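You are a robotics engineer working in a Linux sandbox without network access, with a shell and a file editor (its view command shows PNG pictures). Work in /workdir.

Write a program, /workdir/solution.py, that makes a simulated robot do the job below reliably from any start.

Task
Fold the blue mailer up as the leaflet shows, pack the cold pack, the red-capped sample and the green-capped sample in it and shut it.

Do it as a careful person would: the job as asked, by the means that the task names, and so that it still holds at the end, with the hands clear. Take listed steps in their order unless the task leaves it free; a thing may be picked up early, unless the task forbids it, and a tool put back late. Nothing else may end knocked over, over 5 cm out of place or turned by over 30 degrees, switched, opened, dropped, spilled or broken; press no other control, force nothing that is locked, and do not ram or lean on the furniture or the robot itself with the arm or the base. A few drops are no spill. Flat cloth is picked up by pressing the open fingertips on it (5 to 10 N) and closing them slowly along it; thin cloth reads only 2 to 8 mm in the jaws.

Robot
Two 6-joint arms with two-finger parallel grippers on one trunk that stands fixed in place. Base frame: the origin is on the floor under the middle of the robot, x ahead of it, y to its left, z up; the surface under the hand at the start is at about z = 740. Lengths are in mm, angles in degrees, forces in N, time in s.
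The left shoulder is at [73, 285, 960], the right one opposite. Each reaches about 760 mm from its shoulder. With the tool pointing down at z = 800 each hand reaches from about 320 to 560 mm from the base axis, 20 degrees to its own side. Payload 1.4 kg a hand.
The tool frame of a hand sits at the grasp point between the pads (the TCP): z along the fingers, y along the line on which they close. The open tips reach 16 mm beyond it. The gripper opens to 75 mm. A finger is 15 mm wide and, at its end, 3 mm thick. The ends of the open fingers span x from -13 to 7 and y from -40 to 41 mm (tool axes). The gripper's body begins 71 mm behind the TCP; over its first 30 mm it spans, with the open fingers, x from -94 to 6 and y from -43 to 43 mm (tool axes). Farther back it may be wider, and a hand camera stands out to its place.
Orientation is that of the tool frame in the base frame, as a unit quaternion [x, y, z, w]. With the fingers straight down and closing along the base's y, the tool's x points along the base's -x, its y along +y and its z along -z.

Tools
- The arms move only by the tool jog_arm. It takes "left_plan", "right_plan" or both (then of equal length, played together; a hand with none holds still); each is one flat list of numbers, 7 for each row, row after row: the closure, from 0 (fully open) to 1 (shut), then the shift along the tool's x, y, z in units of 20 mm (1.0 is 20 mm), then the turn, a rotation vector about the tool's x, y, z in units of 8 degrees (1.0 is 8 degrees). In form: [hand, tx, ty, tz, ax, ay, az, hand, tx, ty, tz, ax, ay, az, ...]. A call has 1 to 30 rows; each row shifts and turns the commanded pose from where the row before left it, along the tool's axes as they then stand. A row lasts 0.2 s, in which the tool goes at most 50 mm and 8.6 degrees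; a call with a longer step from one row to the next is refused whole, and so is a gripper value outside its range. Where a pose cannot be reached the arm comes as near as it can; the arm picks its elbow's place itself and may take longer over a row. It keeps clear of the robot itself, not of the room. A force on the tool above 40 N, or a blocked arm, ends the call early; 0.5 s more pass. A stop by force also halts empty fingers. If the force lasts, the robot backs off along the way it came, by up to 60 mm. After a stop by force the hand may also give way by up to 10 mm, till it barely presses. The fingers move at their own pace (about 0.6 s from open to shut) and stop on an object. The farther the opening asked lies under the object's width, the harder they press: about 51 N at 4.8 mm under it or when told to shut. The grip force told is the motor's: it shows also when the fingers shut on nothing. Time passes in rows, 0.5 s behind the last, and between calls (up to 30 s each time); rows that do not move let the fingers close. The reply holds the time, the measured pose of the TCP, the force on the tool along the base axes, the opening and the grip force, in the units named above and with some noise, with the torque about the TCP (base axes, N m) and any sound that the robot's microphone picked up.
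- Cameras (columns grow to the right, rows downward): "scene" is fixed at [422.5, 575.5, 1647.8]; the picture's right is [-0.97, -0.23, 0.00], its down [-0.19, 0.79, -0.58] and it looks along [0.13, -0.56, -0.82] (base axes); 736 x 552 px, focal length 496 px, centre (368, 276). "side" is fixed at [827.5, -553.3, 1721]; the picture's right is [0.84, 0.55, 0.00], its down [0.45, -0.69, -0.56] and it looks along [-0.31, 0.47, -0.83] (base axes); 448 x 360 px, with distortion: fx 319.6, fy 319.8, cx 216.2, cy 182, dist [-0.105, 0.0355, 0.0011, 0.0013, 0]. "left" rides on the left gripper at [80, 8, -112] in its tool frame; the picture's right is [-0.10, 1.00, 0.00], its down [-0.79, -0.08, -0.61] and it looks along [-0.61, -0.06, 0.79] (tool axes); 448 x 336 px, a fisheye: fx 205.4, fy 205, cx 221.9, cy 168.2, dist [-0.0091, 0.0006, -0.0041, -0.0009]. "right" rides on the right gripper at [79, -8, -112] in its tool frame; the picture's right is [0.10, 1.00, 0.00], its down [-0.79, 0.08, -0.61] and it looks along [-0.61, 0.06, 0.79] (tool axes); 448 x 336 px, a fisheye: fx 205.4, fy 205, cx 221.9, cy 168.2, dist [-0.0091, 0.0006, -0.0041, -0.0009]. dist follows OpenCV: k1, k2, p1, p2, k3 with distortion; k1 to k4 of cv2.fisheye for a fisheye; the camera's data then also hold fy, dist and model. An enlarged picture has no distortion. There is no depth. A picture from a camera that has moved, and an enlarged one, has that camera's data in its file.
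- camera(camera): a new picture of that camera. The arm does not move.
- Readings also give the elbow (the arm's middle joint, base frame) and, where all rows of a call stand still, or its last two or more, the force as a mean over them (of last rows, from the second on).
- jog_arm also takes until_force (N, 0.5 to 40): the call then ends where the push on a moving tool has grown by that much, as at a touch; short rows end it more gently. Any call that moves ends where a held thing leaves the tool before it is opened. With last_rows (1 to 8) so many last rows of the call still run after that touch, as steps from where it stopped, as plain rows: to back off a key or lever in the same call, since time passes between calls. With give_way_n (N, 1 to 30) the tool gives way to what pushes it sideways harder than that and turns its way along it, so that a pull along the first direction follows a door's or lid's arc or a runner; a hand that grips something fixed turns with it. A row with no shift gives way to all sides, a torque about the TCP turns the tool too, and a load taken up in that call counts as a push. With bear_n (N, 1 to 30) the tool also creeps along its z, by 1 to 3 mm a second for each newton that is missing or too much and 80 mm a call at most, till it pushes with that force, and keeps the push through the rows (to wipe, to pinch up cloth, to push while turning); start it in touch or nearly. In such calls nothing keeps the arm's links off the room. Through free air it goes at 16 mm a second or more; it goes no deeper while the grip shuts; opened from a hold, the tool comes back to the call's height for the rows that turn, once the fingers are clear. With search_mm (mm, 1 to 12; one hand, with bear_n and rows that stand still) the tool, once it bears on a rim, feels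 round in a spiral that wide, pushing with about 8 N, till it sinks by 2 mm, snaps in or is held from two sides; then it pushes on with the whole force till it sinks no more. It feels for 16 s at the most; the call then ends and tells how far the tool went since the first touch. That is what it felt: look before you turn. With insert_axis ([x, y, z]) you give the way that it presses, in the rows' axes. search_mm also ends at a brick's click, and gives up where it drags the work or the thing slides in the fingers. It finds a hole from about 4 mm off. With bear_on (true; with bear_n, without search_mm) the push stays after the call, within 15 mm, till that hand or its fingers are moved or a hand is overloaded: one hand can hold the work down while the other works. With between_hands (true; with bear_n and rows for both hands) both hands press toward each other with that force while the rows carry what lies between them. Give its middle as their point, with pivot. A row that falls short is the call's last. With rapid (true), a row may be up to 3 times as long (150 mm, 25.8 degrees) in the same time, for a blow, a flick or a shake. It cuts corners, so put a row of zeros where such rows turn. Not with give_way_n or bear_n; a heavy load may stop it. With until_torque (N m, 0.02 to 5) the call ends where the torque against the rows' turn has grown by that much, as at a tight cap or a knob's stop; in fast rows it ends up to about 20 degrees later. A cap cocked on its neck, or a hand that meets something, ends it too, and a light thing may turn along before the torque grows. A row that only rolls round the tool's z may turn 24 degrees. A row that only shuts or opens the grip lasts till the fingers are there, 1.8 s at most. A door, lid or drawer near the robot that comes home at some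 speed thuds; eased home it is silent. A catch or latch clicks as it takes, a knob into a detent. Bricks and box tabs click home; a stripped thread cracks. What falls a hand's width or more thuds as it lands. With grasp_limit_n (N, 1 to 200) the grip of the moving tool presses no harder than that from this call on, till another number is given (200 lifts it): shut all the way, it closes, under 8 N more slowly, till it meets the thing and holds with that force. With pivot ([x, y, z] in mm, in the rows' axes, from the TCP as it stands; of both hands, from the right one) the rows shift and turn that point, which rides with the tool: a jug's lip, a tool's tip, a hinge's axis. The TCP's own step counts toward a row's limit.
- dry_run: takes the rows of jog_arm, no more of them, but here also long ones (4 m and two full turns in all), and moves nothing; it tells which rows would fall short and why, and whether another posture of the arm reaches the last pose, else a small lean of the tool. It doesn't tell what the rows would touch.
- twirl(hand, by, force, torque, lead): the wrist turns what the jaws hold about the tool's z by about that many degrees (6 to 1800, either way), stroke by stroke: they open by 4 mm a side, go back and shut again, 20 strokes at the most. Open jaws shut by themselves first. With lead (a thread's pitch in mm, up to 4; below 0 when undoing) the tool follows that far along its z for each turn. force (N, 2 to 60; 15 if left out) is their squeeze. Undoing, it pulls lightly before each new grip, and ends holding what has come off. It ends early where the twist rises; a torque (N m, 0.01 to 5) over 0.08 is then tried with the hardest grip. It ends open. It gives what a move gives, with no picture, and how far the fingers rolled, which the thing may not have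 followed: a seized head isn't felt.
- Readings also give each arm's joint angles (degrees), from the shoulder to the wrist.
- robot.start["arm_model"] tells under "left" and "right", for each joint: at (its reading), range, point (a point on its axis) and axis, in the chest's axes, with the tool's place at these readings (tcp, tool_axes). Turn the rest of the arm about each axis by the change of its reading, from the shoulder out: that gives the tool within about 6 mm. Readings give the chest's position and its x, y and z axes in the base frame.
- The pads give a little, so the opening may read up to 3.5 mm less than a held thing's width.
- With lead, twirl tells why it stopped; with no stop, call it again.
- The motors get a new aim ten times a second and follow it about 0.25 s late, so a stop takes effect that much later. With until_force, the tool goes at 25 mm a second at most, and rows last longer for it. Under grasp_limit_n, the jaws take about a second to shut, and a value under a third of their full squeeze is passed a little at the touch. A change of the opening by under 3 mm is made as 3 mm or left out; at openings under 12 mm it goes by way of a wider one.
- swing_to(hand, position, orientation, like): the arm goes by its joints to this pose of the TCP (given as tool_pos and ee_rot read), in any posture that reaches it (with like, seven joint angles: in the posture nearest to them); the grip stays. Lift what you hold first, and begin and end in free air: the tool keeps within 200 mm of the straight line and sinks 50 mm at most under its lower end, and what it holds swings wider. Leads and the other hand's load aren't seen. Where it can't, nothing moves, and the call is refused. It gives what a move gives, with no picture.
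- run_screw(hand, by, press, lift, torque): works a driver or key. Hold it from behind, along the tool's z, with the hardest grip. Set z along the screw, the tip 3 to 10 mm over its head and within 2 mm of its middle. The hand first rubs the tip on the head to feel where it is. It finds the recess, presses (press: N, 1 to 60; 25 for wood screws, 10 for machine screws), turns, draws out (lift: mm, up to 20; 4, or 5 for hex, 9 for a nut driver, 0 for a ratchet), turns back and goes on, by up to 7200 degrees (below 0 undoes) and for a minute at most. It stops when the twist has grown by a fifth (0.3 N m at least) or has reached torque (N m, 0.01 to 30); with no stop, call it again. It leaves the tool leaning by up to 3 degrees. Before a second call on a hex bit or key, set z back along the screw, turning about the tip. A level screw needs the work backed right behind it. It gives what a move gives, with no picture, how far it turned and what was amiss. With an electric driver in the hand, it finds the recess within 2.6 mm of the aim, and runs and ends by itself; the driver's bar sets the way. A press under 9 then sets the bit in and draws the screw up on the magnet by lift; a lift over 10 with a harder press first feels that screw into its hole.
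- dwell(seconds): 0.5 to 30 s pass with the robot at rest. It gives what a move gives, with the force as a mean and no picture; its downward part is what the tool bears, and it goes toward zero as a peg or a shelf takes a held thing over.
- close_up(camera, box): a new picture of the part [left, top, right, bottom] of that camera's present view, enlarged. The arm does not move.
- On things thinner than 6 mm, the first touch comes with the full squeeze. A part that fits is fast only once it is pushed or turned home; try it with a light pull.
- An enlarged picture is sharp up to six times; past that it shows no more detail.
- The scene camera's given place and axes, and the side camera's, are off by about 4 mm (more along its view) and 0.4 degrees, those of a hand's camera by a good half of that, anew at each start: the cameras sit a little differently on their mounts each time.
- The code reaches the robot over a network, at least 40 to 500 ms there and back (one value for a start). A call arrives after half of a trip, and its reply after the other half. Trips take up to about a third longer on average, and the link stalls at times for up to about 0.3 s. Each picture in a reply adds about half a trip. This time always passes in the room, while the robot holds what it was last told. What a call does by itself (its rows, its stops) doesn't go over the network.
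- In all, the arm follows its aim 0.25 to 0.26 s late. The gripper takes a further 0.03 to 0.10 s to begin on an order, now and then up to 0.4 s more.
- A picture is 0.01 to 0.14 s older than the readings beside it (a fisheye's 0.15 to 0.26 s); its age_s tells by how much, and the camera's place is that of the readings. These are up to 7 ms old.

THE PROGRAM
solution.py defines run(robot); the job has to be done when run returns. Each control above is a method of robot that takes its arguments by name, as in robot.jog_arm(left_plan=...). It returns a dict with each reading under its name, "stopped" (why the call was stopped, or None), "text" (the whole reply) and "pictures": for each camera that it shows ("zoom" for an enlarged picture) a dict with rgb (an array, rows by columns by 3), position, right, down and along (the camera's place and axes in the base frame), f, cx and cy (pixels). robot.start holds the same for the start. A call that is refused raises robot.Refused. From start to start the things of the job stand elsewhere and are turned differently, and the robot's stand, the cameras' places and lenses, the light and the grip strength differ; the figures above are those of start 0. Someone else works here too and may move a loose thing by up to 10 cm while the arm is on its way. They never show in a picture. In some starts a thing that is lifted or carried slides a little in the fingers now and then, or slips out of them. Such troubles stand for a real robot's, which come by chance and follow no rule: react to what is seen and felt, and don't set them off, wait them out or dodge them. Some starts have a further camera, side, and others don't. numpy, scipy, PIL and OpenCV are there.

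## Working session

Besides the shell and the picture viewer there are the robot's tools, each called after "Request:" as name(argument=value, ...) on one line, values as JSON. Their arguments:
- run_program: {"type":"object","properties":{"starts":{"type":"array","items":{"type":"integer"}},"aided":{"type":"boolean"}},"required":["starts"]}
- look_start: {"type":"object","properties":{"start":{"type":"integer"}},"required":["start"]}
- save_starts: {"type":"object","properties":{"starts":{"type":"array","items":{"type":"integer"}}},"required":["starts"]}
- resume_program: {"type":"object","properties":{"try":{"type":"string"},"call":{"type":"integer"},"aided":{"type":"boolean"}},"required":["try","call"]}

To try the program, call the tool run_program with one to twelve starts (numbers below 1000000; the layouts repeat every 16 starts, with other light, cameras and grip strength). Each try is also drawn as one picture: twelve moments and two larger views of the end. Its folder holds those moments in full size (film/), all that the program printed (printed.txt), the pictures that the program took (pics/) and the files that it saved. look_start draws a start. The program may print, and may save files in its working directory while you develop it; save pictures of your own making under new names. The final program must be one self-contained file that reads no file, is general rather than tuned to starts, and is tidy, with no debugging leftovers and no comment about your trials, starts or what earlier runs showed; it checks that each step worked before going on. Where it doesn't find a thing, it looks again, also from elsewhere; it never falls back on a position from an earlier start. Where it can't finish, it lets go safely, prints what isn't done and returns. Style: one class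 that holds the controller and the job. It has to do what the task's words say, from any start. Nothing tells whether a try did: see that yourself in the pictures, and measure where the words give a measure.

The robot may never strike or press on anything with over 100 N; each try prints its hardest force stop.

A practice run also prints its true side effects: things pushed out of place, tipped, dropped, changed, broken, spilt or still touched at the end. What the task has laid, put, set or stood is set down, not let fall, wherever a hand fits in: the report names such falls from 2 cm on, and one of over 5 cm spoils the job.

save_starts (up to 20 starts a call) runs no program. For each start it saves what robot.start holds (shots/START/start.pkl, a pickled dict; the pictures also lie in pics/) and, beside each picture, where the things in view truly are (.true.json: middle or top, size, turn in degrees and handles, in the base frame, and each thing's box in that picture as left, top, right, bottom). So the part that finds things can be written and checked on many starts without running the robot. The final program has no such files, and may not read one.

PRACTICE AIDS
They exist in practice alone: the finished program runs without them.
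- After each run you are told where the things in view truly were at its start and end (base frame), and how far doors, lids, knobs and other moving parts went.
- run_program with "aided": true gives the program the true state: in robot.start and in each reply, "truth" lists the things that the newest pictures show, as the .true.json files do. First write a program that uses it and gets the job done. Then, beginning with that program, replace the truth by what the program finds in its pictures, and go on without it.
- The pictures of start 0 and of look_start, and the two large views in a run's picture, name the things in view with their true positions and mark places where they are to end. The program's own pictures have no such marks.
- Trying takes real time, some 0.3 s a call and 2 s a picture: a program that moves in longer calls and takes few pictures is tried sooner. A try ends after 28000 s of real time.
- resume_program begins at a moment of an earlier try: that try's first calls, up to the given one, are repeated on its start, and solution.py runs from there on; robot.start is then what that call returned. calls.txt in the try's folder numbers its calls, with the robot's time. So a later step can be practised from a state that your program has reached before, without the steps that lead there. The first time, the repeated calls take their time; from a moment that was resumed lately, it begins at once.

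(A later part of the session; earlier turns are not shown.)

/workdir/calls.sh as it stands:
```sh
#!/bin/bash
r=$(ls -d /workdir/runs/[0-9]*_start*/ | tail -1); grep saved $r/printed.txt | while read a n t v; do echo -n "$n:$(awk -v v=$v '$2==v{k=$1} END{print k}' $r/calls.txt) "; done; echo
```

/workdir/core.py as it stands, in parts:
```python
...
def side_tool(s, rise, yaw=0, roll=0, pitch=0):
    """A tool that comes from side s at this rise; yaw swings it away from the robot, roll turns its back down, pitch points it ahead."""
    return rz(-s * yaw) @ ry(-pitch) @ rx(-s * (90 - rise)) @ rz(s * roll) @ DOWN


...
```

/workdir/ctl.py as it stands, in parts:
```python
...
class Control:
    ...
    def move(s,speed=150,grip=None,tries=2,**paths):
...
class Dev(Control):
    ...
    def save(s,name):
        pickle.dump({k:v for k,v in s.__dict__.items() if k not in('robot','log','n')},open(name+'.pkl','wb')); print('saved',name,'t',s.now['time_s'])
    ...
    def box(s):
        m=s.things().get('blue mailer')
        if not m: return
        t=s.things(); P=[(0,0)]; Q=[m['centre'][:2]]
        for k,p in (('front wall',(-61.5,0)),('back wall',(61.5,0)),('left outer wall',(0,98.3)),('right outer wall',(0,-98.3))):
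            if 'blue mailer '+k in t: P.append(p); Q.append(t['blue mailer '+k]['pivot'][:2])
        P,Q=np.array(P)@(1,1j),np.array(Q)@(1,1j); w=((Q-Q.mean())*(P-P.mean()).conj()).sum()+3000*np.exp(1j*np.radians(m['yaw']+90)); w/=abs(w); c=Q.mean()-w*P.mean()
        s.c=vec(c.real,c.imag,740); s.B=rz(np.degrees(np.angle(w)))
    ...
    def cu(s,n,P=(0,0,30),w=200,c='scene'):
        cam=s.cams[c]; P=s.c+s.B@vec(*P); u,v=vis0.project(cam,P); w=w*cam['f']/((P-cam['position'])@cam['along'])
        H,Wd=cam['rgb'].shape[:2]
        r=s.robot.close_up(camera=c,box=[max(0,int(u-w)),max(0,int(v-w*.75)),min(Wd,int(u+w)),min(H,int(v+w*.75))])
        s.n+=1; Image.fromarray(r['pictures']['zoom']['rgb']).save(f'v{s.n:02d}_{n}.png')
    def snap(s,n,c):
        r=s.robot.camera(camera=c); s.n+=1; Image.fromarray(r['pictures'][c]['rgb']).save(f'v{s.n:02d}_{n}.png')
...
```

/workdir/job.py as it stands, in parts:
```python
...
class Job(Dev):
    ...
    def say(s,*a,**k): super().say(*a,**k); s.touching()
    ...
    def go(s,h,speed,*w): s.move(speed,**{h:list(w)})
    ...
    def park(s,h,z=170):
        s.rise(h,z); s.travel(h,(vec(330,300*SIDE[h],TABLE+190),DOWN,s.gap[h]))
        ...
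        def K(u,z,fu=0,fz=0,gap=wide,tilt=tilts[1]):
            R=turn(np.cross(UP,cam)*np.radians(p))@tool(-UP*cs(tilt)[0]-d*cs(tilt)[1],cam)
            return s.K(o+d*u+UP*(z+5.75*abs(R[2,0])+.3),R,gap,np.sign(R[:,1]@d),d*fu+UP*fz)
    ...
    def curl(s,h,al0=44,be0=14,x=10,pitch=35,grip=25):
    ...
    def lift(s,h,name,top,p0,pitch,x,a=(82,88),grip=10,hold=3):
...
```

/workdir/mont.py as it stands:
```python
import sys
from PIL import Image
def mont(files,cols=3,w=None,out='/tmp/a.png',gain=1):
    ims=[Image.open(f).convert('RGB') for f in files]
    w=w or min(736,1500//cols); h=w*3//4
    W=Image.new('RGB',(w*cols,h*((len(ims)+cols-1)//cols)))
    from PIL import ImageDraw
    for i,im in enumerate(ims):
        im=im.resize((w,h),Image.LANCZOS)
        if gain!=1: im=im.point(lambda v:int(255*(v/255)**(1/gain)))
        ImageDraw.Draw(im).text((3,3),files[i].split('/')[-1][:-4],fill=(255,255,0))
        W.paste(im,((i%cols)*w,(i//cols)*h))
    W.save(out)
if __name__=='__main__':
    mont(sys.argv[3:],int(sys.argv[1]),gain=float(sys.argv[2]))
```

```bash
cd /workdir && cat job.py
```

```text
from ctl import *
OTHER={'left':'right','right':'left'}
TN={'front':'front wall','back':'back wall','lid':'lid','tuck':'tuck flap'}
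for _s,_n in((1,'left'),(-1,'right')):
    for a,b in(('front ear','front ear'),('back ear','back ear'),('wing','lid wing'),('outer','outer wall'),('top','wall top'),('inner','inner wall')): TN[a,_s]=_n+' '+b
def cs(a): return np.cos(np.radians(a)),np.sin(np.radians(a))
def crease(k,a,rest=0): return k*max(0,min(a-rest,.38*a+3.5))
class Job(Dev):
    def ang(s,k):
        t=s.things(); a=t.get('blue mailer '+TN[k],{}).get('now',np.nan)
        if a!=a and k=='back':
            for n in('left back ear','right back ear'):
                if 'blue mailer '+n in t:
                    p=s.B.T@(vec(*t['blue mailer '+n]['centre'])-s.c); a=np.degrees(np.arctan2(p[2]-1.5,p[0]-61.5)-np.arctan2(28.7,35.8))
        return a if a==a else s.folds.get(k,np.nan)
    def audit(s,states):
        import geo
        super().audit(states); s.folds=dict(s.folds); s.folds.update({k:s.ang(k) for k in TN if s.ang(k)==s.ang(k)})
    def touching(s,tag=''):
        import geo
        s.folds=dict(s.folds); s.folds.update({k:s.ang(k) for k in TN if s.ang(k)==s.ang(k)})
        for h in HANDS:
            o=geo.near(geo.cloud(h,*s.pose(h),s.now[h+'_finger_gap'],s.angles(h)),s.c,s.B,s.folds,5)
            o={k:round(v) for k,v in o.items() if k not in('table/fing','floor/fing') and not (s.gap[h]<40 and k.endswith('/fing') and v<1)}
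            if o: print('   near',h,o,file=s.log,flush=True)
    def say(s,*a,**k): super().say(*a,**k); s.touching()
    def wait(s,t): s.now=s.robot.dwell(seconds=t)
    def go(s,h,speed,*w): s.move(speed,**{h:list(w)})
    def tip(s,h,finger=0):
        p,R=s.pose(h); return s.B.T@(p+R[:,1]*finger*s.now[h+'_finger_gap']/2-s.c)
    def room(s,h,*w): return s.solve(h,np.array([k[0] for k in w]),np.array([k[1] for k in w]))[1].min()
    def travel(s,h,w,speed=250):
        a,b=s.solve(h,*s.goal[h])[0],s.solve(h,*w[:2])[0]; n=max(1,int(np.abs(b-a).max()/6)); p0,g0=s.goal[h][0],s.gap[h]
        T=np.arange(1,n)/n
        J=[(*s.model(h,a+(b-a)*t,0*a),g0+(w[2]-g0)*t) for t in T]+[w]
        L=[(p0+(w[0]-p0)*t,*k[1:]) for t,k in zip(T,J)]+[w]
        s.go(h,speed,*(L if s.room(h,*L)>2 else J))
    def rise(s,h,z,out=0):
        p,R=s.goal[h]; s.go(h,150,(p,R,s.gap[h]),*[s.eased(h,(p+UP*u,R,s.gap[h])) for u in np.linspace(0,max(0,TABLE+z-p[2]),5)[1:]])
    def eased(s,h,w):
        axis=np.cross(w[0]-vec(60,300*SIDE[h],0),UP); axis/=np.linalg.norm(axis)
        for a in range(0,60,3):
            v=(w[0],turn(axis*np.radians(a))@w[1],*w[2:])
            if s.room(h,v)>5: return v
        return w
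    def reaching(s,h,make,pitches=(0,8,16,24,32,40)):
        r=[s.room(h,*make(p)) for p in pitches]
        return make(pitches[next((i for i,v in enumerate(r) if v>12),int(np.argmax(r)))])
    def hold(s,h,x,y,force=18,rise=70,pitch=0,roll=0,against=(0,0),high=130):
        def make(p):
            R=side_tool(SIDE[h],rise,roll=roll,pitch=pitch+p); low=3+extent(R,UP)
            return [s.K((x,y,high),R),s.K((x,y,low+12),R),s.K((x,y,low),R),s.K((x,y,low),R,F=(*against,-force))]
        w=s.reaching(h,make); s.travel(h,s.eased(h,w[0])); s.go(h,150,w[1]); s.go(h,30,*w[2:])
    def braced(s,h,speed,*w):
        o=OTHER[h]; down=s.push[o][2]
        s.move(speed,**{h:list(w),o:[(*s.goal[o],s.gap[o],np.r_[-.8*k[3][:2],s.push[o][2:]]) for k in w]})
    def park(s,h,z=170):
        s.rise(h,z); s.travel(h,(vec(330,300*SIDE[h],TABLE+190),DOWN,s.gap[h]))
    def press_to(s,h,w,m,n=3):
        "push on along m till the tip is there"
        m=s.B@m; p,R,gap,F=w
        for i in range(n):
            miss=(p-s.pose(h)[0])@m
            if abs(miss)<1: break
            J=levers(h,s.angles(h),TIP)[:,:3]@m; F=F+np.r_[m,0,0,0]*np.clip(miss/np.radians(J@(J/GAIN)),-2,2); s.braced(h,60,(p,R,gap,F))
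        return F[:3]@m
    def hook(s,h,o,d,L,k,rest,angles,tilts=(30,8),wide=55,leans=(0,8,16,24,32),sunk=0,grab=2):
        "o: point on the crease, d: the way the flap lies"
        o,d=vec(*o,0),vec(*d,0); cam=vec(-1,0,0) if d[1] else vec(0,SIDE[h],0)
        def K(u,z,fu=0,fz=0,gap=wide,tilt=tilts[1]):
            R=turn(np.cross(UP,cam)*np.radians(p))@tool(-UP*cs(tilt)[0]-d*cs(tilt)[1],cam)
            return s.K(o+d*u+UP*(z+5.75*abs(R[2,0])+.3),R,gap,np.sign(R[:,1]@d),d*fu+UP*fz)
        def at(a,load=1,gap=None,out=0):
            c,n=cs(a); tilt=np.interp(a,(35,82),tilts); push=load*np.interp(a,(0,40,80),(grab,grab*.75,0)); b=cs(max(a,90-tilt)); deep=min(16,L*n+sunk)
            t=load*crease(k,a,rest)/(L-np.interp(a,(80,95),(0,13)))
            return K(L*c+1.5*n-deep*b[0]+out,L*n+1.5-1.5*c-deep*b[1],-push*c-t*n,-push*n+t*c,np.interp(a,(60,90),(wide,32)) if gap is None else gap,tilt)
        for p in leans:
            if s.room(h,K(L+10,90),*map(at,angles))>12: break
        return K,at
    def pry(s,h,name,o,d,L,k,top,first=45):
        K,at=s.hook(h,o,d,L,k,0,(10,45,90,top))
        s.travel(h,K(L+10,110)); miss=lambda:(s.pose(h)[0]-s.goal[h][0])@s.B@vec(*d,0)
        for N in (7,7):
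            s.go(h,150,K(L+8,12)); s.go(h,30,K(L+6,0),K(L+6,0,0,-3)); s.braced(h,20,K(L,0,-4,-3),K(L,0,-N-1,-3))
            rho=L+miss(); s.say('in',[h]); arc=lambda a,N=N:K(rho*cs(a)[0],rho*cs(a)[1],-N*cs(.65*a)[0],-N*cs(.65*a)[1])
            s.braced(h,35,*map(arc,np.arange(0,first+1,5))); s.say('up',[h])
            s.braced(h,60,arc(first,0),K(L+8,L*.7),K(L+10,10,tilt=30)); s.say('rest',[])
            s.braced(h,30,K(L+8,0,tilt=30),K(L+8,0,0,-2,tilt=30),K(L-7,0,-2,-2,tilt=30))
            s.braced(h,35,*map(at,range(12,83,7))); s.say('82',[h])
            if s.ang(name)+(s.ang(('top',name[1])) if name[0]=='inner' else 0)>40: return at
            s.go(h,100,K(0,L+10),K(L+8,L))
        raise Trouble('flap did not lift')
    def over(s,h,at,d,a0,top,hold=6):
        s.braced(h,40,*map(at,np.arange(a0,top,6)),at(top)); s.say(f"{top} {s.push[h]}",[h])
        f=s.press_to(h,at(top),-vec(*d,0)*cs(top)[1]+UP*cs(top)[0]); s.wait(hold); s.say(f'held {f:.1f}',[h]); s.cu('top')
        s.braced(h,60,*[at(a,max(0,(a-88)/(top-88)),32) for a in np.linspace(top,72,10)]); s.rise(h,120); s.say('done',[])
    def drag(s,h,d):
        p,R=s.goal[h]; F=s.push[h]; d=vec(*d,0); pull=d/np.linalg.norm(d)*-F[2]*.6
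        s.go(h,40,(p,R,0,F+pull),(p+d,R,0,F+pull),(p+d,R,0,F)); s.box(); s.say(f"dragged {s.c} {s.now[h+'_force']}",[h])
    def wall(s,h,a0,top=147):
        e=SIDE[h]
        K,at=s.hook(h,(-61.5,-24*e),(-1,0),73,8.5,a0,(a0,90,top),(4,2),leans=(30,),grab=2.5)
        w=at(a0,0,out=12); s.travel(h,(w[0]+UP*90,*w[1:])); s.go(h,100,w); s.over(h,at,(-1,0),a0,top)
    def ear(s,h,top=160,wall=84,hold=6,z=38,rho=44):
        e=SIDE[h]; R=side_tool(e,90,roll=40,pitch=8)
        def at(a,clear=0,dz=0):
            Q,t=lie(('front ear',e),{'front':wall,('front ear',e):a}); m=Q[:,2]
            return s.K(t+Q@vec(-61.5-z,e*(95+rho),-1.5-clear-extent(R,m))+UP*dz,R,0,F=m*(0 if clear else 35*np.interp(a,(0,90,170),(.15,1,1.7))/rho)),m
        s.travel(h,at(0,16,80)[0]); s.go(h,100,at(0,16)[0]); s.go(h,50,*[at(a)[0] for a in np.linspace(0,top,20)]); s.say('top',[h])
        f=s.press_to(h,*at(top)); s.wait(hold); s.say(f'held {f:.1f}',[h]); s.cu('ear')
        s.go(h,60,*[at(a,2)[0] for a in np.linspace(top,70,10)]); s.rise(h,120); s.say('done',[])
    def strip(s,h):
        e=SIDE[h]; at=s.pry(h,('inner',e),(0,e*175),(0,e),75,2.5,82,55); w=at(82,1,0); s.move(40,30,**{h:[w]}); s.wait(.5); s.say(f"pinched {s.now[h+'_finger_gap']}",[h])
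        pitch=np.degrees(np.arcsin((s.B.T@w[1])[0,2]))
        def on(al,phi,gap=0,out=0,load=0):
            Q,t=lie(('inner',e),{('outer',e):al,('top',e):(phi-al)/2,('inner',e):(phi-al)/2})
            return s.K(t+Q@vec(0,e*(235+out),0),side_tool(e,phi,pitch=pitch),gap,F=vec(0,-e*cs(al)[1],cs(al)[0])*load*crease(5,al)/73)
        s.go(h,50,*[on(al,np.interp(al,(0,45,85),(82,68,78)),load=1) for al in range(15,86,5)]); s.say('up',[h]); s.wait(2)
        s.go(h,60,on(65,66,load=.5),on(46,58)); s.go(h,60,on(46,58,30),on(46,58,30),on(46,58,30,40)); s.say('done',[])
    def take_ear(s,h,a,u,v,pitches):
        e=SIDE[h]; Q,t=lie('back',{'back':a}); P=t+Q@vec(61.5+u,95*e,v)
        def make(p): R=side_tool(e,90,pitch=p); return [s.K(P-R[:,2]*45,R,44),s.K(P,R,44),s.K(P,R,0)]
        w=s.reaching(h,make,pitches); s.travel(h,s.eased(h,(w[0][0]+UP*25,*w[0][1:]))); s.go(h,80,*w[:2]); s.move(40,200,**{h:w[2:]}); s.wait(.5); s.say(f"pinched {s.now[h+'_finger_gap']}",[h])
    def let_go(s,h,out=45,gap=44):
        p,R=s.goal[h]; s.go(h,60,(p,R,0),(p,R,gap),(p,R,gap),(p,R,gap),(p-R[:,2]*out,R,gap))
    def bearing(s,h,a,by=0,load=1):
        "the hand on a back ear, turned with the wall by an angle"
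        p,R=s.goal[h]; o=s.c+s.B@vec(61.5,60*SIDE[h],1.5); Q=turn(-s.B[:,1]*np.radians(by)); p=o+Q@(p-o); F=vec(0,0,-5)
        return p,Q@R,0,load*np.r_[F,np.cross(o-p,F)-s.B[:,1]*crease(8,a)]
    def back(s,h,mid=50):
        o=OTHER[h]; s.take_ear(h,0,40,32,(4,8,12)); s.go(h,40,*[s.bearing(h,a,a) for a in np.linspace(0,mid,10)]); s.say('mid',[h]); s.box(); a=s.ang('back')
        s.take_ear(o,a,38,36,(16,22,28,34)); s.move(40,**{o:[s.bearing(o,a)],h:[s.bearing(h,a,0,0)]}); s.let_go(h,25); s.say('passed'); s.box(); a=s.ang('back')
        s.take_ear(h,a,52,28,(10,14)); s.move(40,**{o:[s.bearing(o,a,0,0)],h:[s.bearing(h,a)]}); s.let_go(o); s.say('back')
        s.go(o,150,s.eased(o,(s.goal[o][0]+vec(-30,SIDE[o]*60,70),s.goal[o][1],20)))
        s.go(h,40,*[s.bearing(h,b,b-a) for b in np.linspace(a,86,8)]); s.say('up',[h])
        for i in range(2): s.box(); s.go(h,40,s.bearing(h,88,88-s.ang('back'))); s.say('set',[h])
        s.box()
    def curl(s,h,al0=44,be0=14,x=10,pitch=35,grip=25):
        e=SIDE[h]; M=170
        def at(al,top,inner,rho,clear=0):
            Q,t=lie(('inner',e),{('outer',e):al,('top',e):top,('inner',e):inner}); m=Q[:,2]; be=top+inner
            B=t+Q@vec(x,e*(178+rho),-2.5-clear)
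            tilt=np.interp(al+be,(60,110,180,225,270),(50,48,28,15,0)); R=rx(-e*tilt)@side_tool(e,90,pitch=pitch)
            gap=np.clip((100.3-e*B[1])/cs(tilt)[0]+max(0,90-be)*.5,0,68) if al>=90 else 30
            F=m*(crease(5,al,al0-8)+40)/(rho+73) if be<=30 else m*M/(rho+6.7*cs(inner)[0])
            if be>70: F[1]=-e*max(-e*F[1],2)
            return s.K(B,R,gap,-e,F*(clear==0))
        w=at(al0,be0/2,be0/2,40,14); up=(w[0]-w[1][:,2]*50,*w[1:]); s.travel(h,s.eased(h,(up[0]+UP*50,*w[1:]))); s.go(h,100,up,w)
        s.braced(h,50,*[at(al,*[np.interp(al,(al0,90),(be0,30))/2]*2,40) for al in np.linspace(al0,90,8)]); s.say('outer up')
        def run(*keys):
            keys=np.array(keys,float); s.braced(h,30,*[at(90,*(a+(b-a)*t)) for a,b in zip(keys,keys[1:]) for t in np.linspace(0,1,5)[1:]]); s.say(f"{keys[-1]} gap {s.now[h+'_finger_gap']}",[h])
        run((15,15,40),(45,45,48),(68,68,52),(75,75,62))
        R=side_tool(e,90,pitch=pitch); low=lambda gap,z=10:s.K((x,e*(100.3-gap/2),z),R,gap)
        s.go(h,30,low(40)); s.say('low',[h])
        for g in (26,20,15,11,0):
            w=low(max(g,9)); s.move(30,200,**{h:[(*w[:2],g)]}); s.say(f"{g} gap {s.now[h+'_finger_gap']} {s.now[h+'_finger_force']}",[h])
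        s.wait(1); s.heard(); s.say(f"clamped {s.now[h+'_finger_gap']}",[])
    def lift(s,h,name,top,p0,pitch,x,a=(82,88),grip=10,hold=3):
        "raise a wall by its pinched ear"
        e=SIDE[h]; ear=name+' ear',e; M=100
        def on(t,gap=0,load=1):
            k=t/top; Q,o=lie(ear,{name:t,ear:a[0]+(a[1]-a[0])*k}); p=p0+(pitch-p0)*k; n=e*-Q[:,2]; z=vec(cs(p)[1],0,-cs(p)[0]); z-=n*(z@n)
            R=tool(z,y=n*e*e); R=tool(z,y=n*np.sign(n[1])); P=o+Q@vec(x,e*143,0)
            r=(P-vec(np.sign(x)*61.5,P[1],1.5)); T=np.cross((0,-np.sign(x),0),r)/(r@r)
            return s.K(P+R[:,2]*6,R,gap,F=load*T*M*np.interp(t,(0,90),(.15,1)))
        s.go(h,40,on(0,30,0)); s.move(40,grip,**{h:[on(0,0,0)]}); s.wait(.6); s.say(f"pinched {s.now[h+'_finger_gap']} {s.now[h+'_finger_force']}",[h])
        for t0,t1 in((0,top/3),(top/3,top*2/3),(top*2/3,top)):
            s.go(h,30,*map(on,np.linspace(t0,t1,6))); s.say(f'{t1:.0f} dq{inverse(h,*s.aim[h])[0]-s.angles(h)}',[h])
        s.wait(hold); return on
    def flip(s,h):
        e=SIDE[h]; at=s.pry(h,('back ear',e),(84,95*e),(0,e),57.4,.93,155); s.over(h,at,(0,e),82,155)
    def nudge(s,h):
        K,at=s.hook(h,(-61.5,-24*SIDE[h]),(-1,0),73,3,76,(60,90,100),(4,2),leans=(30,),grab=0)
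        w=at(60,0,out=12); s.travel(h,(w[0]+UP*90,*w[1:])); s.go(h,100,w)
        s.go(h,40,*map(at,(70,80,90,80,70))); s.rise(h,130); s.say('nudged',[])
```

```bash
cd /workdir; cat runs/067_start6/solution.py; cat runs/066_start6/solution.py; cat last.sh; cat t4.py; cat t5.py; cat vis0.py
```

```text
Fingers thicken OUTWARD (23 at base); racks cross the middle. In-box hand centre |y|<=38. Wings go down at y=+-71..88 -> keep items within |y|<=62: 2+1 stack. Tuck window 104..113.6 (stop = wings' front edges). Box+items only ~2.2N: every lid op needs holder or self-balanced force. Side posture roll=-90 (camera down, blade up) has good reach at rise 30-45.
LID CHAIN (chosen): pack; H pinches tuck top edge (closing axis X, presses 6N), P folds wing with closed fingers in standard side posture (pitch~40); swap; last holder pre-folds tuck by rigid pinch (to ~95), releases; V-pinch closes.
import sys; sys.path.insert(0,'/workdir')
from job import *
def run(robot):
    s=Job(robot,load='/workdir/runs/065_start6/f.pkl'); K=s.K; h='right'; e=-1
    try:
        R=side_tool(e,90,pitch=35); arm=R@vec(6,0,-80)
        def low(P,gap=12,z=15): F=vec(0,0,-P); return K((10,e*95,z),R,gap,0,F,np.cross(arm,F))
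        s.move(30,200,**{h:[(*s.goal[h],12),low(0)]}); s.say(f"low {s.now[h+'_finger_gap']}",[h])
        for P in (10,18,24,28,32):
            s.go(h,30,low(P)); s.wait(.5); s.heard(); s.say(f"{P} {s.now[h+'_force']} {s.now[h+'_finger_gap']} {s.now[h+'_finger_force']}",[h])
        s.go(h,30,low(0),low(0,12,25)); s.save('g')
        s.go(h,40,(*s.goal[h],30)); s.wait(1); s.heard(); s.say(f"open {s.now[h+'_finger_gap']}",[])
    except Trouble as e: print(e)
import sys; sys.path.insert(0,'/workdir')
from job import *
def run(robot):
    s=Job(robot,load='/workdir/runs/065_start6/f.pkl'); K=s.K; h='left'
    try:
        s.curl(h,41,13); s.save('g'); s.snap('hand',h)
        for g in (12,16,30): s.go(h,40,(*s.goal[h],g)); s.wait(1); s.heard(); s.say(f"open {s.now[h+'_finger_gap']}",[])
        s.snap('hand',h)
    except Trouble as e: print(e)
#!/bin/bash
r=$(ls -d /workdir/runs/[0-9]*_start*/ | tail -1); echo $r; grep -v '^left \[\|^right \[' $r/log.txt | sed 's/\[ */[/g; s/  */ /g' | cut -c1-230 | head -${N:-45}
if [ -n "$1" ]; then python3 /workdir/mont.py $1 1.5 $r/v*.png 2>/dev/null; fi
/workdir/calls.sh
from ctl import *
L=[(435,-135,-4),(337,86,-7),(335,-49,0),(399,-39,0),(438,99,0),(388,-52,-5),(399,61,0),(435,43,-5),(389,47,-3),(387,34,-2),(349,61,0),(389,-4,-3),(349,-89,0),(387,-120,-7),(337,50,4)]
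def room(h,lay,P,R):
    B=rz(lay[2]); R=B@R; p=vec(lay[0],lay[1],740)+B@vec(*P)-R@TIP
    return inverse(h,p,R)[1]
if __name__=='__main__':
  for roll in (90,-90):
    for r in (0,15,30,45,60):
        o=[]
        for h in HANDS:
            e=SIDE[h]; R=side_tool(e,r,roll=roll)
            o.append(' '.join('%3d'%min(room(h,l,P,R) for P in ((95,e*150,144),(45,e*88,144),(65,e*35,144))) for l in L))
        print(roll,r,'cam up %.1f'%R[2,0],o[0],'|',o[1])
from t4 import *
def cs(a): return np.cos(np.radians(a)),np.sin(np.radians(a))
def tuck(l,t,rho,y): return (65-121*cs(l)[1]-rho*cs(l+t)[1],y,74.4+121*cs(l)[0]+rho*cs(l+t)[0])
def show(tag,f):
    print(tag,' | '.join(' '.join('%3d'%max(-99,min(room(h,l,P,R) for P,R in f(SIDE[h]))) for l in L) for h in HANDS))
for r in (20,35):
    for p in (30,42): show(f'wing r{r} p{p}',lambda e:[(P,rx(-e*(90-r))@side_tool(e,90,pitch=p)) for P in ((80,e*140,140),(10,e*88,140),(65,e*35,140))])
for roll in (-90,90):
  for r in (30,45,60,75):
    base=lambda e,th:ry(-th)@side_tool(e,r,roll=roll)
    show(f'hold {roll} r{r}',lambda e:[(tuck(0,0,45,e*50),base(e,0)),(tuck(0,0,85,e*70),base(e,0))])
    show(f'fold {roll} r{r}',lambda e:[(tuck(-5,t,45,e*50),base(e,t-5)) for t in (30,60,95)])
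    show(f'shut {roll} r{r}',lambda e:[(tuck(l,t,30,e*30),base(e,th)) for l,t,th in ((0,60,-5),(25,110,-5),(68,110,34),(90,90,30))])
from kin import *
import cv2
from scipy.ndimage import map_coordinates
def project(cam,P,pos=None,Rc=None):
    pos=cam['position'] if pos is None else pos
    Rc=np.array([cam['right'],cam['down'],cam['along']]).T if Rc is None else Rc
    v=(P-pos)@Rc
    if cam.get('model')=='fisheye':
        r=np.hypot(v[...,0],v[...,1])+1e-9; t=np.arctan2(r,v[...,2]); k=cam['dist']; t2=t*t
        s=t*(1+t2*(k[0]+t2*(k[1]+t2*(k[2]+t2*k[3]))))/r; x,y=v[...,0]*s,v[...,1]*s
    else:
        z=np.maximum(v[...,2],1); x,y=v[...,0]/z,v[...,1]/z
        if cam.get('model')=='radial':
            k=cam['dist']; r=x*x+y*y; s=1+r*(k[0]+r*(k[1]+r*k[4]))
            x,y=x*s+2*k[2]*x*y+k[3]*(r+2*x*x),y*s+k[2]*(r+2*y*y)+2*k[3]*x*y
    return np.stack([cam['cx']+cam['f']*x-.5,cam['cy']+cam.get('fy',cam['f'])*y-.5],-1)
HALF=[(-134.4,11),(-134.4,95.6),None,(-132.8,96),(-130.4,127.6),(-116,152.4),(-69,152.4),None,(-62.8,155),(-62.8,172),None,(-59.2,173),(-56,250),(-44,250),None,(-21,250),(21,250),None,(44,250),(56,250),(59.2,173),None,(62.8,172),(62.8,155),None,(69,152.4),(116,152.4),(130.4,127.6),(131.5,112),None,(142,105.6),(151,119.6),(167,135.6),(189.6,152.4),(226.8,152.4),(248.8,88),None,(257,83.6),(300,83.6),None,(322.4,61),(322.4,0)]
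def outline(step=5):
    P=[];N=[]
    for a,b in zip(HALF,HALF[1:]):
        if a is None or b is None: continue
        a=A(*a);b=A(*b);L=np.linalg.norm(b-a);t=(b-a)/L;n=max(1,int(L/step))
        for u in (np.arange(n)+.5)/n:
            for s in(1,-1):
                P.append([*( (a+(b-a)*u)*[1,s]),0]);N.append([-t[1],t[0]*s,0])
    return np.array(P),np.array(N)
OP,ON=outline()
def fit_flat(cam,c,B,widths=(30,30,22,14,8,4,3,3),dbg=None):
    "camera pose in the box frame"
    im=cv2.GaussianBlur(cam['rgb'].astype('f4'),(0,0),.6); lr=np.log(im+6)
    blue=lr[...,2]-lr[...,0]; red=im[...,0]
    Rc=np.array([cam['right'],cam['down'],cam['along']]).T; u,_,v=np.linalg.svd(Rc); Rc=B.T@u@v; pos=B.T@(cam['position']-c)
    p0,R0=pos.copy(),Rc.copy()
    for w in widths:
        P=OP.copy(); P[:,2]=np.where(((pos-P)*ON).sum(1)>0,0,3)
        uv=project(cam,P,pos,Rc); T=np.cross(ON,[0,0,1]); t=project(cam,P+T,pos,Rc)-uv; n=t[:,::-1]*[1,-1]; n/=np.linalg.norm(n,axis=1)[:,None]
        n*=np.sign(((project(cam,P+ON,pos,Rc)-uv)*n).sum(1))[:,None]
        s=np.arange(-w-6,w+6.1,.5); S=uv[:,None]+s[None,:,None]*n[:,None]
        smp=lambda I:cv2.remap(I,S[...,0].astype('f4'),S[...,1].astype('f4'),cv2.INTER_LINEAR)
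        b=smp(blue); r=smp(red); k=np.arange(12,len(s)-12)
        good=(b[:,k-10]>.3)&(b[:,k+6]<.1)&(r[:,k+6]>2*r[:,k-10])
        g=(r[:,k+1]-r[:,k-1])*good/(r[:,k+6]+10)*(1-.3*np.abs(s[k])/w); i=g.argmax(1); ok=g.max(1)>.08
        j=k[i]; a=np.arange(len(j)); win=j[:,None]+np.arange(-4,5); d=np.maximum(r[a[:,None],win+1]-r[a[:,None],win-1],0)+1e-6
        off=(d*s[win]).sum(1)/d.sum(1)
        tgt=uv+off[:,None]*n
        for it in range(4):
            uv=project(cam,P,pos,Rc); e=((tgt-uv)*n).sum(1)
            J=np.stack([((project(cam,P,pos+dd[:3],rv(dd[3:]/200)@Rc)-uv)*n).sum(1)/.01 for dd in np.eye(6)*.01],1)
            wt=ok/(1+(e/(w/5))**2)**2; H=J.T@(J*wt[:,None]); d=np.linalg.solve(H+np.eye(6)*w*.02,J.T@(wt*e))
            pos=pos+d[:3]; Rc=rv(d[3:]/200)@Rc
    if dbg:
        o=cv2.resize(cam['rgb'][...,::-1],None,fx=2,fy=2)
        for p,k in zip(project(cam,P,pos,Rc),wt): cv2.circle(o,tuple(int(x) for x in p*2+1),1,(0,255,0) if k>.3 else (0,0,255),-1)
        cv2.imwrite(dbg,o)
    return pos,Rc,p0,R0,H,(wt>.3).sum(),np.sqrt((wt*e*e).sum()/wt.sum())
```

View /workdir/start0/pics/000_scene.png

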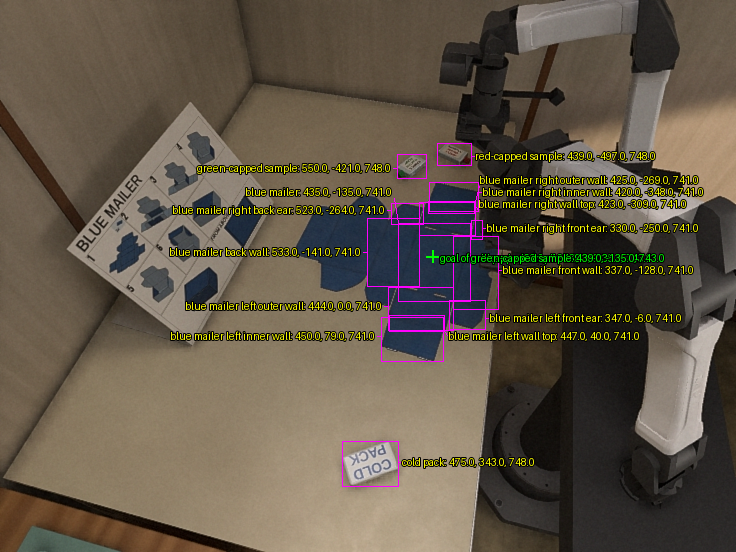

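```bash
cd /workdir && python3 - <<'E'
s=open('job.py').read()
old=s[s.index("        for g in (26,20,15,11,0):"):s.index("    def lift(")]
new='''        for g in (26,20,15,12):
            s.move(30,200,**{h:[low(g)]}); s.say(f"{g} gap {s.now[h+'_finger_gap']} {s.now[h+'_finger_force']}",[h])
        s.latch(h,x,pitch)
    def latch(s,h,x=10,pitch=35):
        e=SIDE[h]; R=side_tool(e,90,pitch=pitch); arm=R@vec(6,0,-80)
        def low(P,gap=12,z=15): F=vec(0,0,-P); return s.K((x,e*95,z),R,gap,0,F,np.cross(arm,F))
        for P in (10,18,24,28,32):
            s.go(h,30,low(P)); s.say(f"{P} {s.now[h+'_force']} {s.now[h+'_finger_gap']} {s.now[h+'_finger_force']}",[h])
        s.go(h,30,low(0),low(0,12,25))
'''
open('job.py','w').write(s.replace(old,new))
E
cat > solution.py <<'E'
import sys; sys.path.insert(0,'/workdir')
from job import *
def run(robot):
    s=Job(robot,load='/workdir/runs/067_start6/g.pkl'); K=s.K
    try:
        s.move(30,25,right=[(*s.goal['right'],0)]); s.say('clamped')
        s.curl('left',41,13); s.save('h'); s.cu('box'); s.snap('hand','left')
        s.move(40,**{h:[(*s.goal[h],30)] for h in HANDS}); s.say('open')
        s.move(100,**{h:[(s.goal[h][0]-s.goal[h][1][:,2]*110,s.goal[h][1],30)] for h in HANDS}); s.say('out')
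        for h in HANDS: s.park(h)
        s.box(); s.say('parked'); s.save('i'); s.cu('box',w=260); s.cu('box',w=260,c='side') if 'side' in s.cams else 0
    except Trouble as e: print(e)
E
```

```text
(no output)
```

Request:
resume_program(try="067_start6", call=215, aided=true)

```text
start 6: the program ran to its end; ended at 538 s after 27 calls; force stops 0; side effects: none; picture: runs/068_start6/film.png
truly, at the start (base frame, mm): blue mailer middle [399.0, 61.0, 741.0], turned -90.0 degrees; cold pack middle [406.0, 515.0, 748.0], turned 102.0 degrees; blue mailer inside top [403.0, 61.0, 743.0], turned -90.0 degrees; red-capped sample middle [334.0, -288.0, 748.0], turned -31.0 degrees; green-capped sample middle [502.0, -273.0, 748.0], turned -165.0 degrees; blue mailer left front ear middle [302.0, 184.0, 741.0], turned to -0.0 degrees (shut 90.0, open 0.0); blue mailer right front ear middle [302.0, -62.0, 741.0], turned to -0.0 degrees (shut 90.0, open 0.0); blue mailer front wall middle [301.0, 61.0, 741.0], turned to 0.0 degrees (shut 90.0, open 0.0); blue mailer left outer wall middle [399.0, 196.0, 741.0], turned to 0.0 degrees (shut 90.0, open 0.0); blue mailer left wall top middle [399.0, 236.0, 741.0], turned to 0.0 degrees (shut 90.0, open 0.0); blue mailer right outer wall middle [399.0, -74.0, 741.0], turned to 0.0 degrees (shut 90.0, open 0.0); blue mailer right wall top middle [399.0, -114.0, 741.0], turned to 0.0 degrees (shut 90.0, open 0.0); blue mailer left inner wall middle [399.0, 275.0, 741.0], turned to 0.0 degrees (shut 90.0, open 0.0); blue mailer right inner wall middle [399.0, -153.0, 741.0], turned to 0.0 degrees (shut 90.0, open 0.0); blue mailer left back ear middle [496.0, 184.0, 741.0], turned to 0.0 degrees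 (shut 90.0, open 0.0); blue mailer back wall middle [497.0, 61.0, 741.0], turned to -0.0 degrees (shut 90.0, open 0.0)
truly, at the end (base frame, mm): blue mailer middle [399.0, 69.0, 741.0], turned -89.0 degrees; cold pack middle [406.0, 515.0, 748.0], turned 102.0 degrees; blue mailer inside top [403.0, 69.0, 743.0], turned -89.0 degrees; red-capped sample middle [334.0, -288.0, 748.0], turned -31.0 degrees; green-capped sample middle [502.0, -273.0, 748.0], turned -165.0 degrees; blue mailer left lid wing middle [461.0, 185.0, 875.0], turned to 0.0 degrees (shut 90.0, open 0.0); blue mailer left wall top middle [397.0, 164.0, 814.0], turned to 91.0 degrees (shut 90.0, open 0.0); blue mailer left front ear middle [363.0, 163.0, 777.0], turned to 89.5 degrees (shut 90.0, open 0.0); blue mailer left outer wall middle [397.0, 168.0, 778.0], turned to 89.6 degrees (shut 90.0, open 0.0); blue mailer left inner wall middle [397.0, 161.0, 778.0], turned to 88.5 degrees (shut 90.0, open 0.0); blue mailer left back ear middle [432.0, 165.0, 777.0], turned to 89.5 degrees (shut 90.0, open 0.0); blue mailer tuck flap middle [466.0, 71.0, 967.0], turned to -0.0 degrees (shut 90.0, open 0.0); blue mailer lid middle [464.0, 71.0, 874.0], turned to -0.6 degrees (shut 90.0, open 0.0); blue mailer front wall middle [337.0, 68.0, 778.0], turned to 89.0 degrees (shut 90.0, open 0.0); blue mailer right lid wing middle [466.0, -44.0, 875.0], turned to 0.8 degrees (shut 90.0, open 0.0); blue mailer back wall middle [462.0, 71.0, 778.0], turned to 89.0 degrees (shut 90.0, open 0.0)
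truly, parts that move: blue mailer left front ear turns from 90 (shut) to 0 (open) degrees: -0 at the start, -0 to 90 on the way, 89.5 at the end; blue mailer right front ear turns from 90 (shut) to 0 (open) degrees: -0 at the start, -0 to 90 on the way, 89.5 at the end; blue mailer front wall turns from 90 (shut) to 0 (open) degrees: 0 at the start, 0 to 89 on the way, 89 at the end; blue mailer left outer wall turns from 90 (shut) to 0 (open) degrees: 0 at the start, 0 to 90.3 on the way, 89.6 at the end; blue mailer left wall top turns from 90 (shut) to 0 (open) degrees: 0 at the start, 0 to 98.2 on the way, 91 at the end; blue mailer right outer wall turns from 90 (shut) to 0 (open) degrees: 0 at the start, 0 to 90.4 on the way, 89.6 at the end; blue mailer right wall top turns from 90 (shut) to 0 (open) degrees: 0 at the start, 0 to 89 on the way, 87.2 at the end; blue mailer left inner wall turns from 90 (shut) to 0 (open) degrees: 0 at the start, 0 to 99.8 on the way, 88.5 at the end
saved h t 524.1
saved i t 537.3
```

```bash
cd /workdir && ./last.sh 2 | grep -v near
```

```text
/workdir/runs/068_start6/
489 clamped l[-21.9 184.9 166.5] e[1.1 0.9 2.9] F[-2.9 -0.1 2.6] r[12.3 -96.3 23.8] e[2.3 -1.2 -1.2] F[-1.5 -0. 2.8] B=86 box[404 68 743] 1 t1
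499 outer up l[4.4 98. 95.3] e[-5.6 -2.2 -0.1] F[4.2 -5. -5.4] r[10.3 -89.5 24.3] e[0.2 5.5 -0.7] F[-0.7 1. 2.9] lfe=90 lbe=90 lo=90 lt=28 li=15 box[401 74 746] 2 t1
505 [75. 75. 62.] gap 42.5 l[10.8 78.4 22.2] e[0.8 -1.1 2.1] F[4. -3.4 -8. ] lt=98 li=49 box[402 67 743] 1 t1
506 low l[13.5 81. 15. ] e[3.5 0.8 5. ] F[-1.8 0.3 2.9] li=56 box[402 67 743] 1 t1
508 26 gap 26.6 1.0 l[13.1 87.2 16. ] e[3.1 -0.1 6. ] F[0.1 -0.3 0.2] lt=80 li=85 box[402 67 743] 1 t1
509 20 gap 21.1 0.7 l[13.1 91. 15.9] e[3.1 0.8 5.9] F[-0.2 -0.3 0.7] lt=78 li=92 box[402 68 743] 1 t1
STOP [('left', [1.5, -1.6, 0.2], [0.05, 0.01, 0.09], array([-26.6, 23.9, 45.4, -12.8, 14.8, -24.5]), array([11.9, 94.9, 15.1])), ('right', [1.4, 0.1, -0.1], [-0.25, 0.05, 0.02], array([41.6, 35.9, 20.2, 8.2, -18.2, 36.6]), array([
 >> 510.2 stopped in row 1 (left hand): the held thing left the tool; the commanded pose is now the measured one
 >> 511.9 heard: click, click
512 15 gap 15.2 1.0 l[11.6 94.3 13.6] e[1.6 1.5 3.6] F[1.1 -0.6 -1.6] B=88 lt=81 li=98 box[401 67 742] 1 t0
513 12 gap 12.6 0.4 l[12.7 95.2 14.1] e[2.6 1. 4.1] F[3.4 -0.9 -5.5] box[401 67 742] 1 t0
515 10 [0.7, -2.9, 11.5] 12.2 0.0 l[12. 94.4 13.3] e[2. -0.5 -1.7] F[2.4 0. -12.6] box[401 67 742] 1 t1
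516 18 [0.7, -4.7, 16.5] 12.2 0.1 l[9.6 95.2 11.3] e[-0.4 0.2 -3.7] F[2.5 0.4 -17.3] lt=84 li=95 box[401 67 742] 1 t1
518 24 [3.1, -2.9, 20.4] 11.8 0.1 l[6.7 96.2 8.8] e[-3.4 1.1 -6.2] F[3. 0.7 -21.8] lt=89 li=91 box[401 67 742] 1 t1
519 28 [2.7, -2.8, 23.2] 12.2 0.0 l[5.9 96.2 7.8] e[-4.1 1.1 -7.2] F[2.8 1. -23.8] lt=91 li=88 box[400 68 742] 1 t1
 >> 520.1 left hand out of reach, approached as far as the arm can: row 2 (row 2: the arm would meet the robot's body; short by 5.0 mm and 1.0 degrees)
520 32 [3.7, -4.1, 26.6] 12.2 0.0 l[3.6 97.2 4.2] e[-6.5 2.1 -10.8] F[2.5 1.4 -25.9] box[400 68 742] 1 t1
526 open l[13.5 96.1 27. ] e[3.5 1.2 2. ] F[-1.8 0.3 2.7] r[8.1 -97.9 21.9] e[-1.8 -2.9 -3.1] F[0.2 -0.4 0.1] rt=87 box[399 69 741] 1 t0
528 out l[-51.2 94.7 116.8] e[1.9 -0.2 1.7] F[-4.1 0.9 6.7] r[-56.2 -96.3 111.1] e[-3. -1.4 -4. ] F[-1.1 -0.8 3.4] box[399 69 741] 1 t0
537 parked l[-63.5 231.5 188.8] e[0.5 -0.8 -1.2] F[-0.3 0.1 3. ] r[-79.7 -370.2 187.6] e[-1.9 -2.8 -2.4] F[0.3 0.4 3.5] box[399 69 741] 1 t0
h:232 i:240 
```

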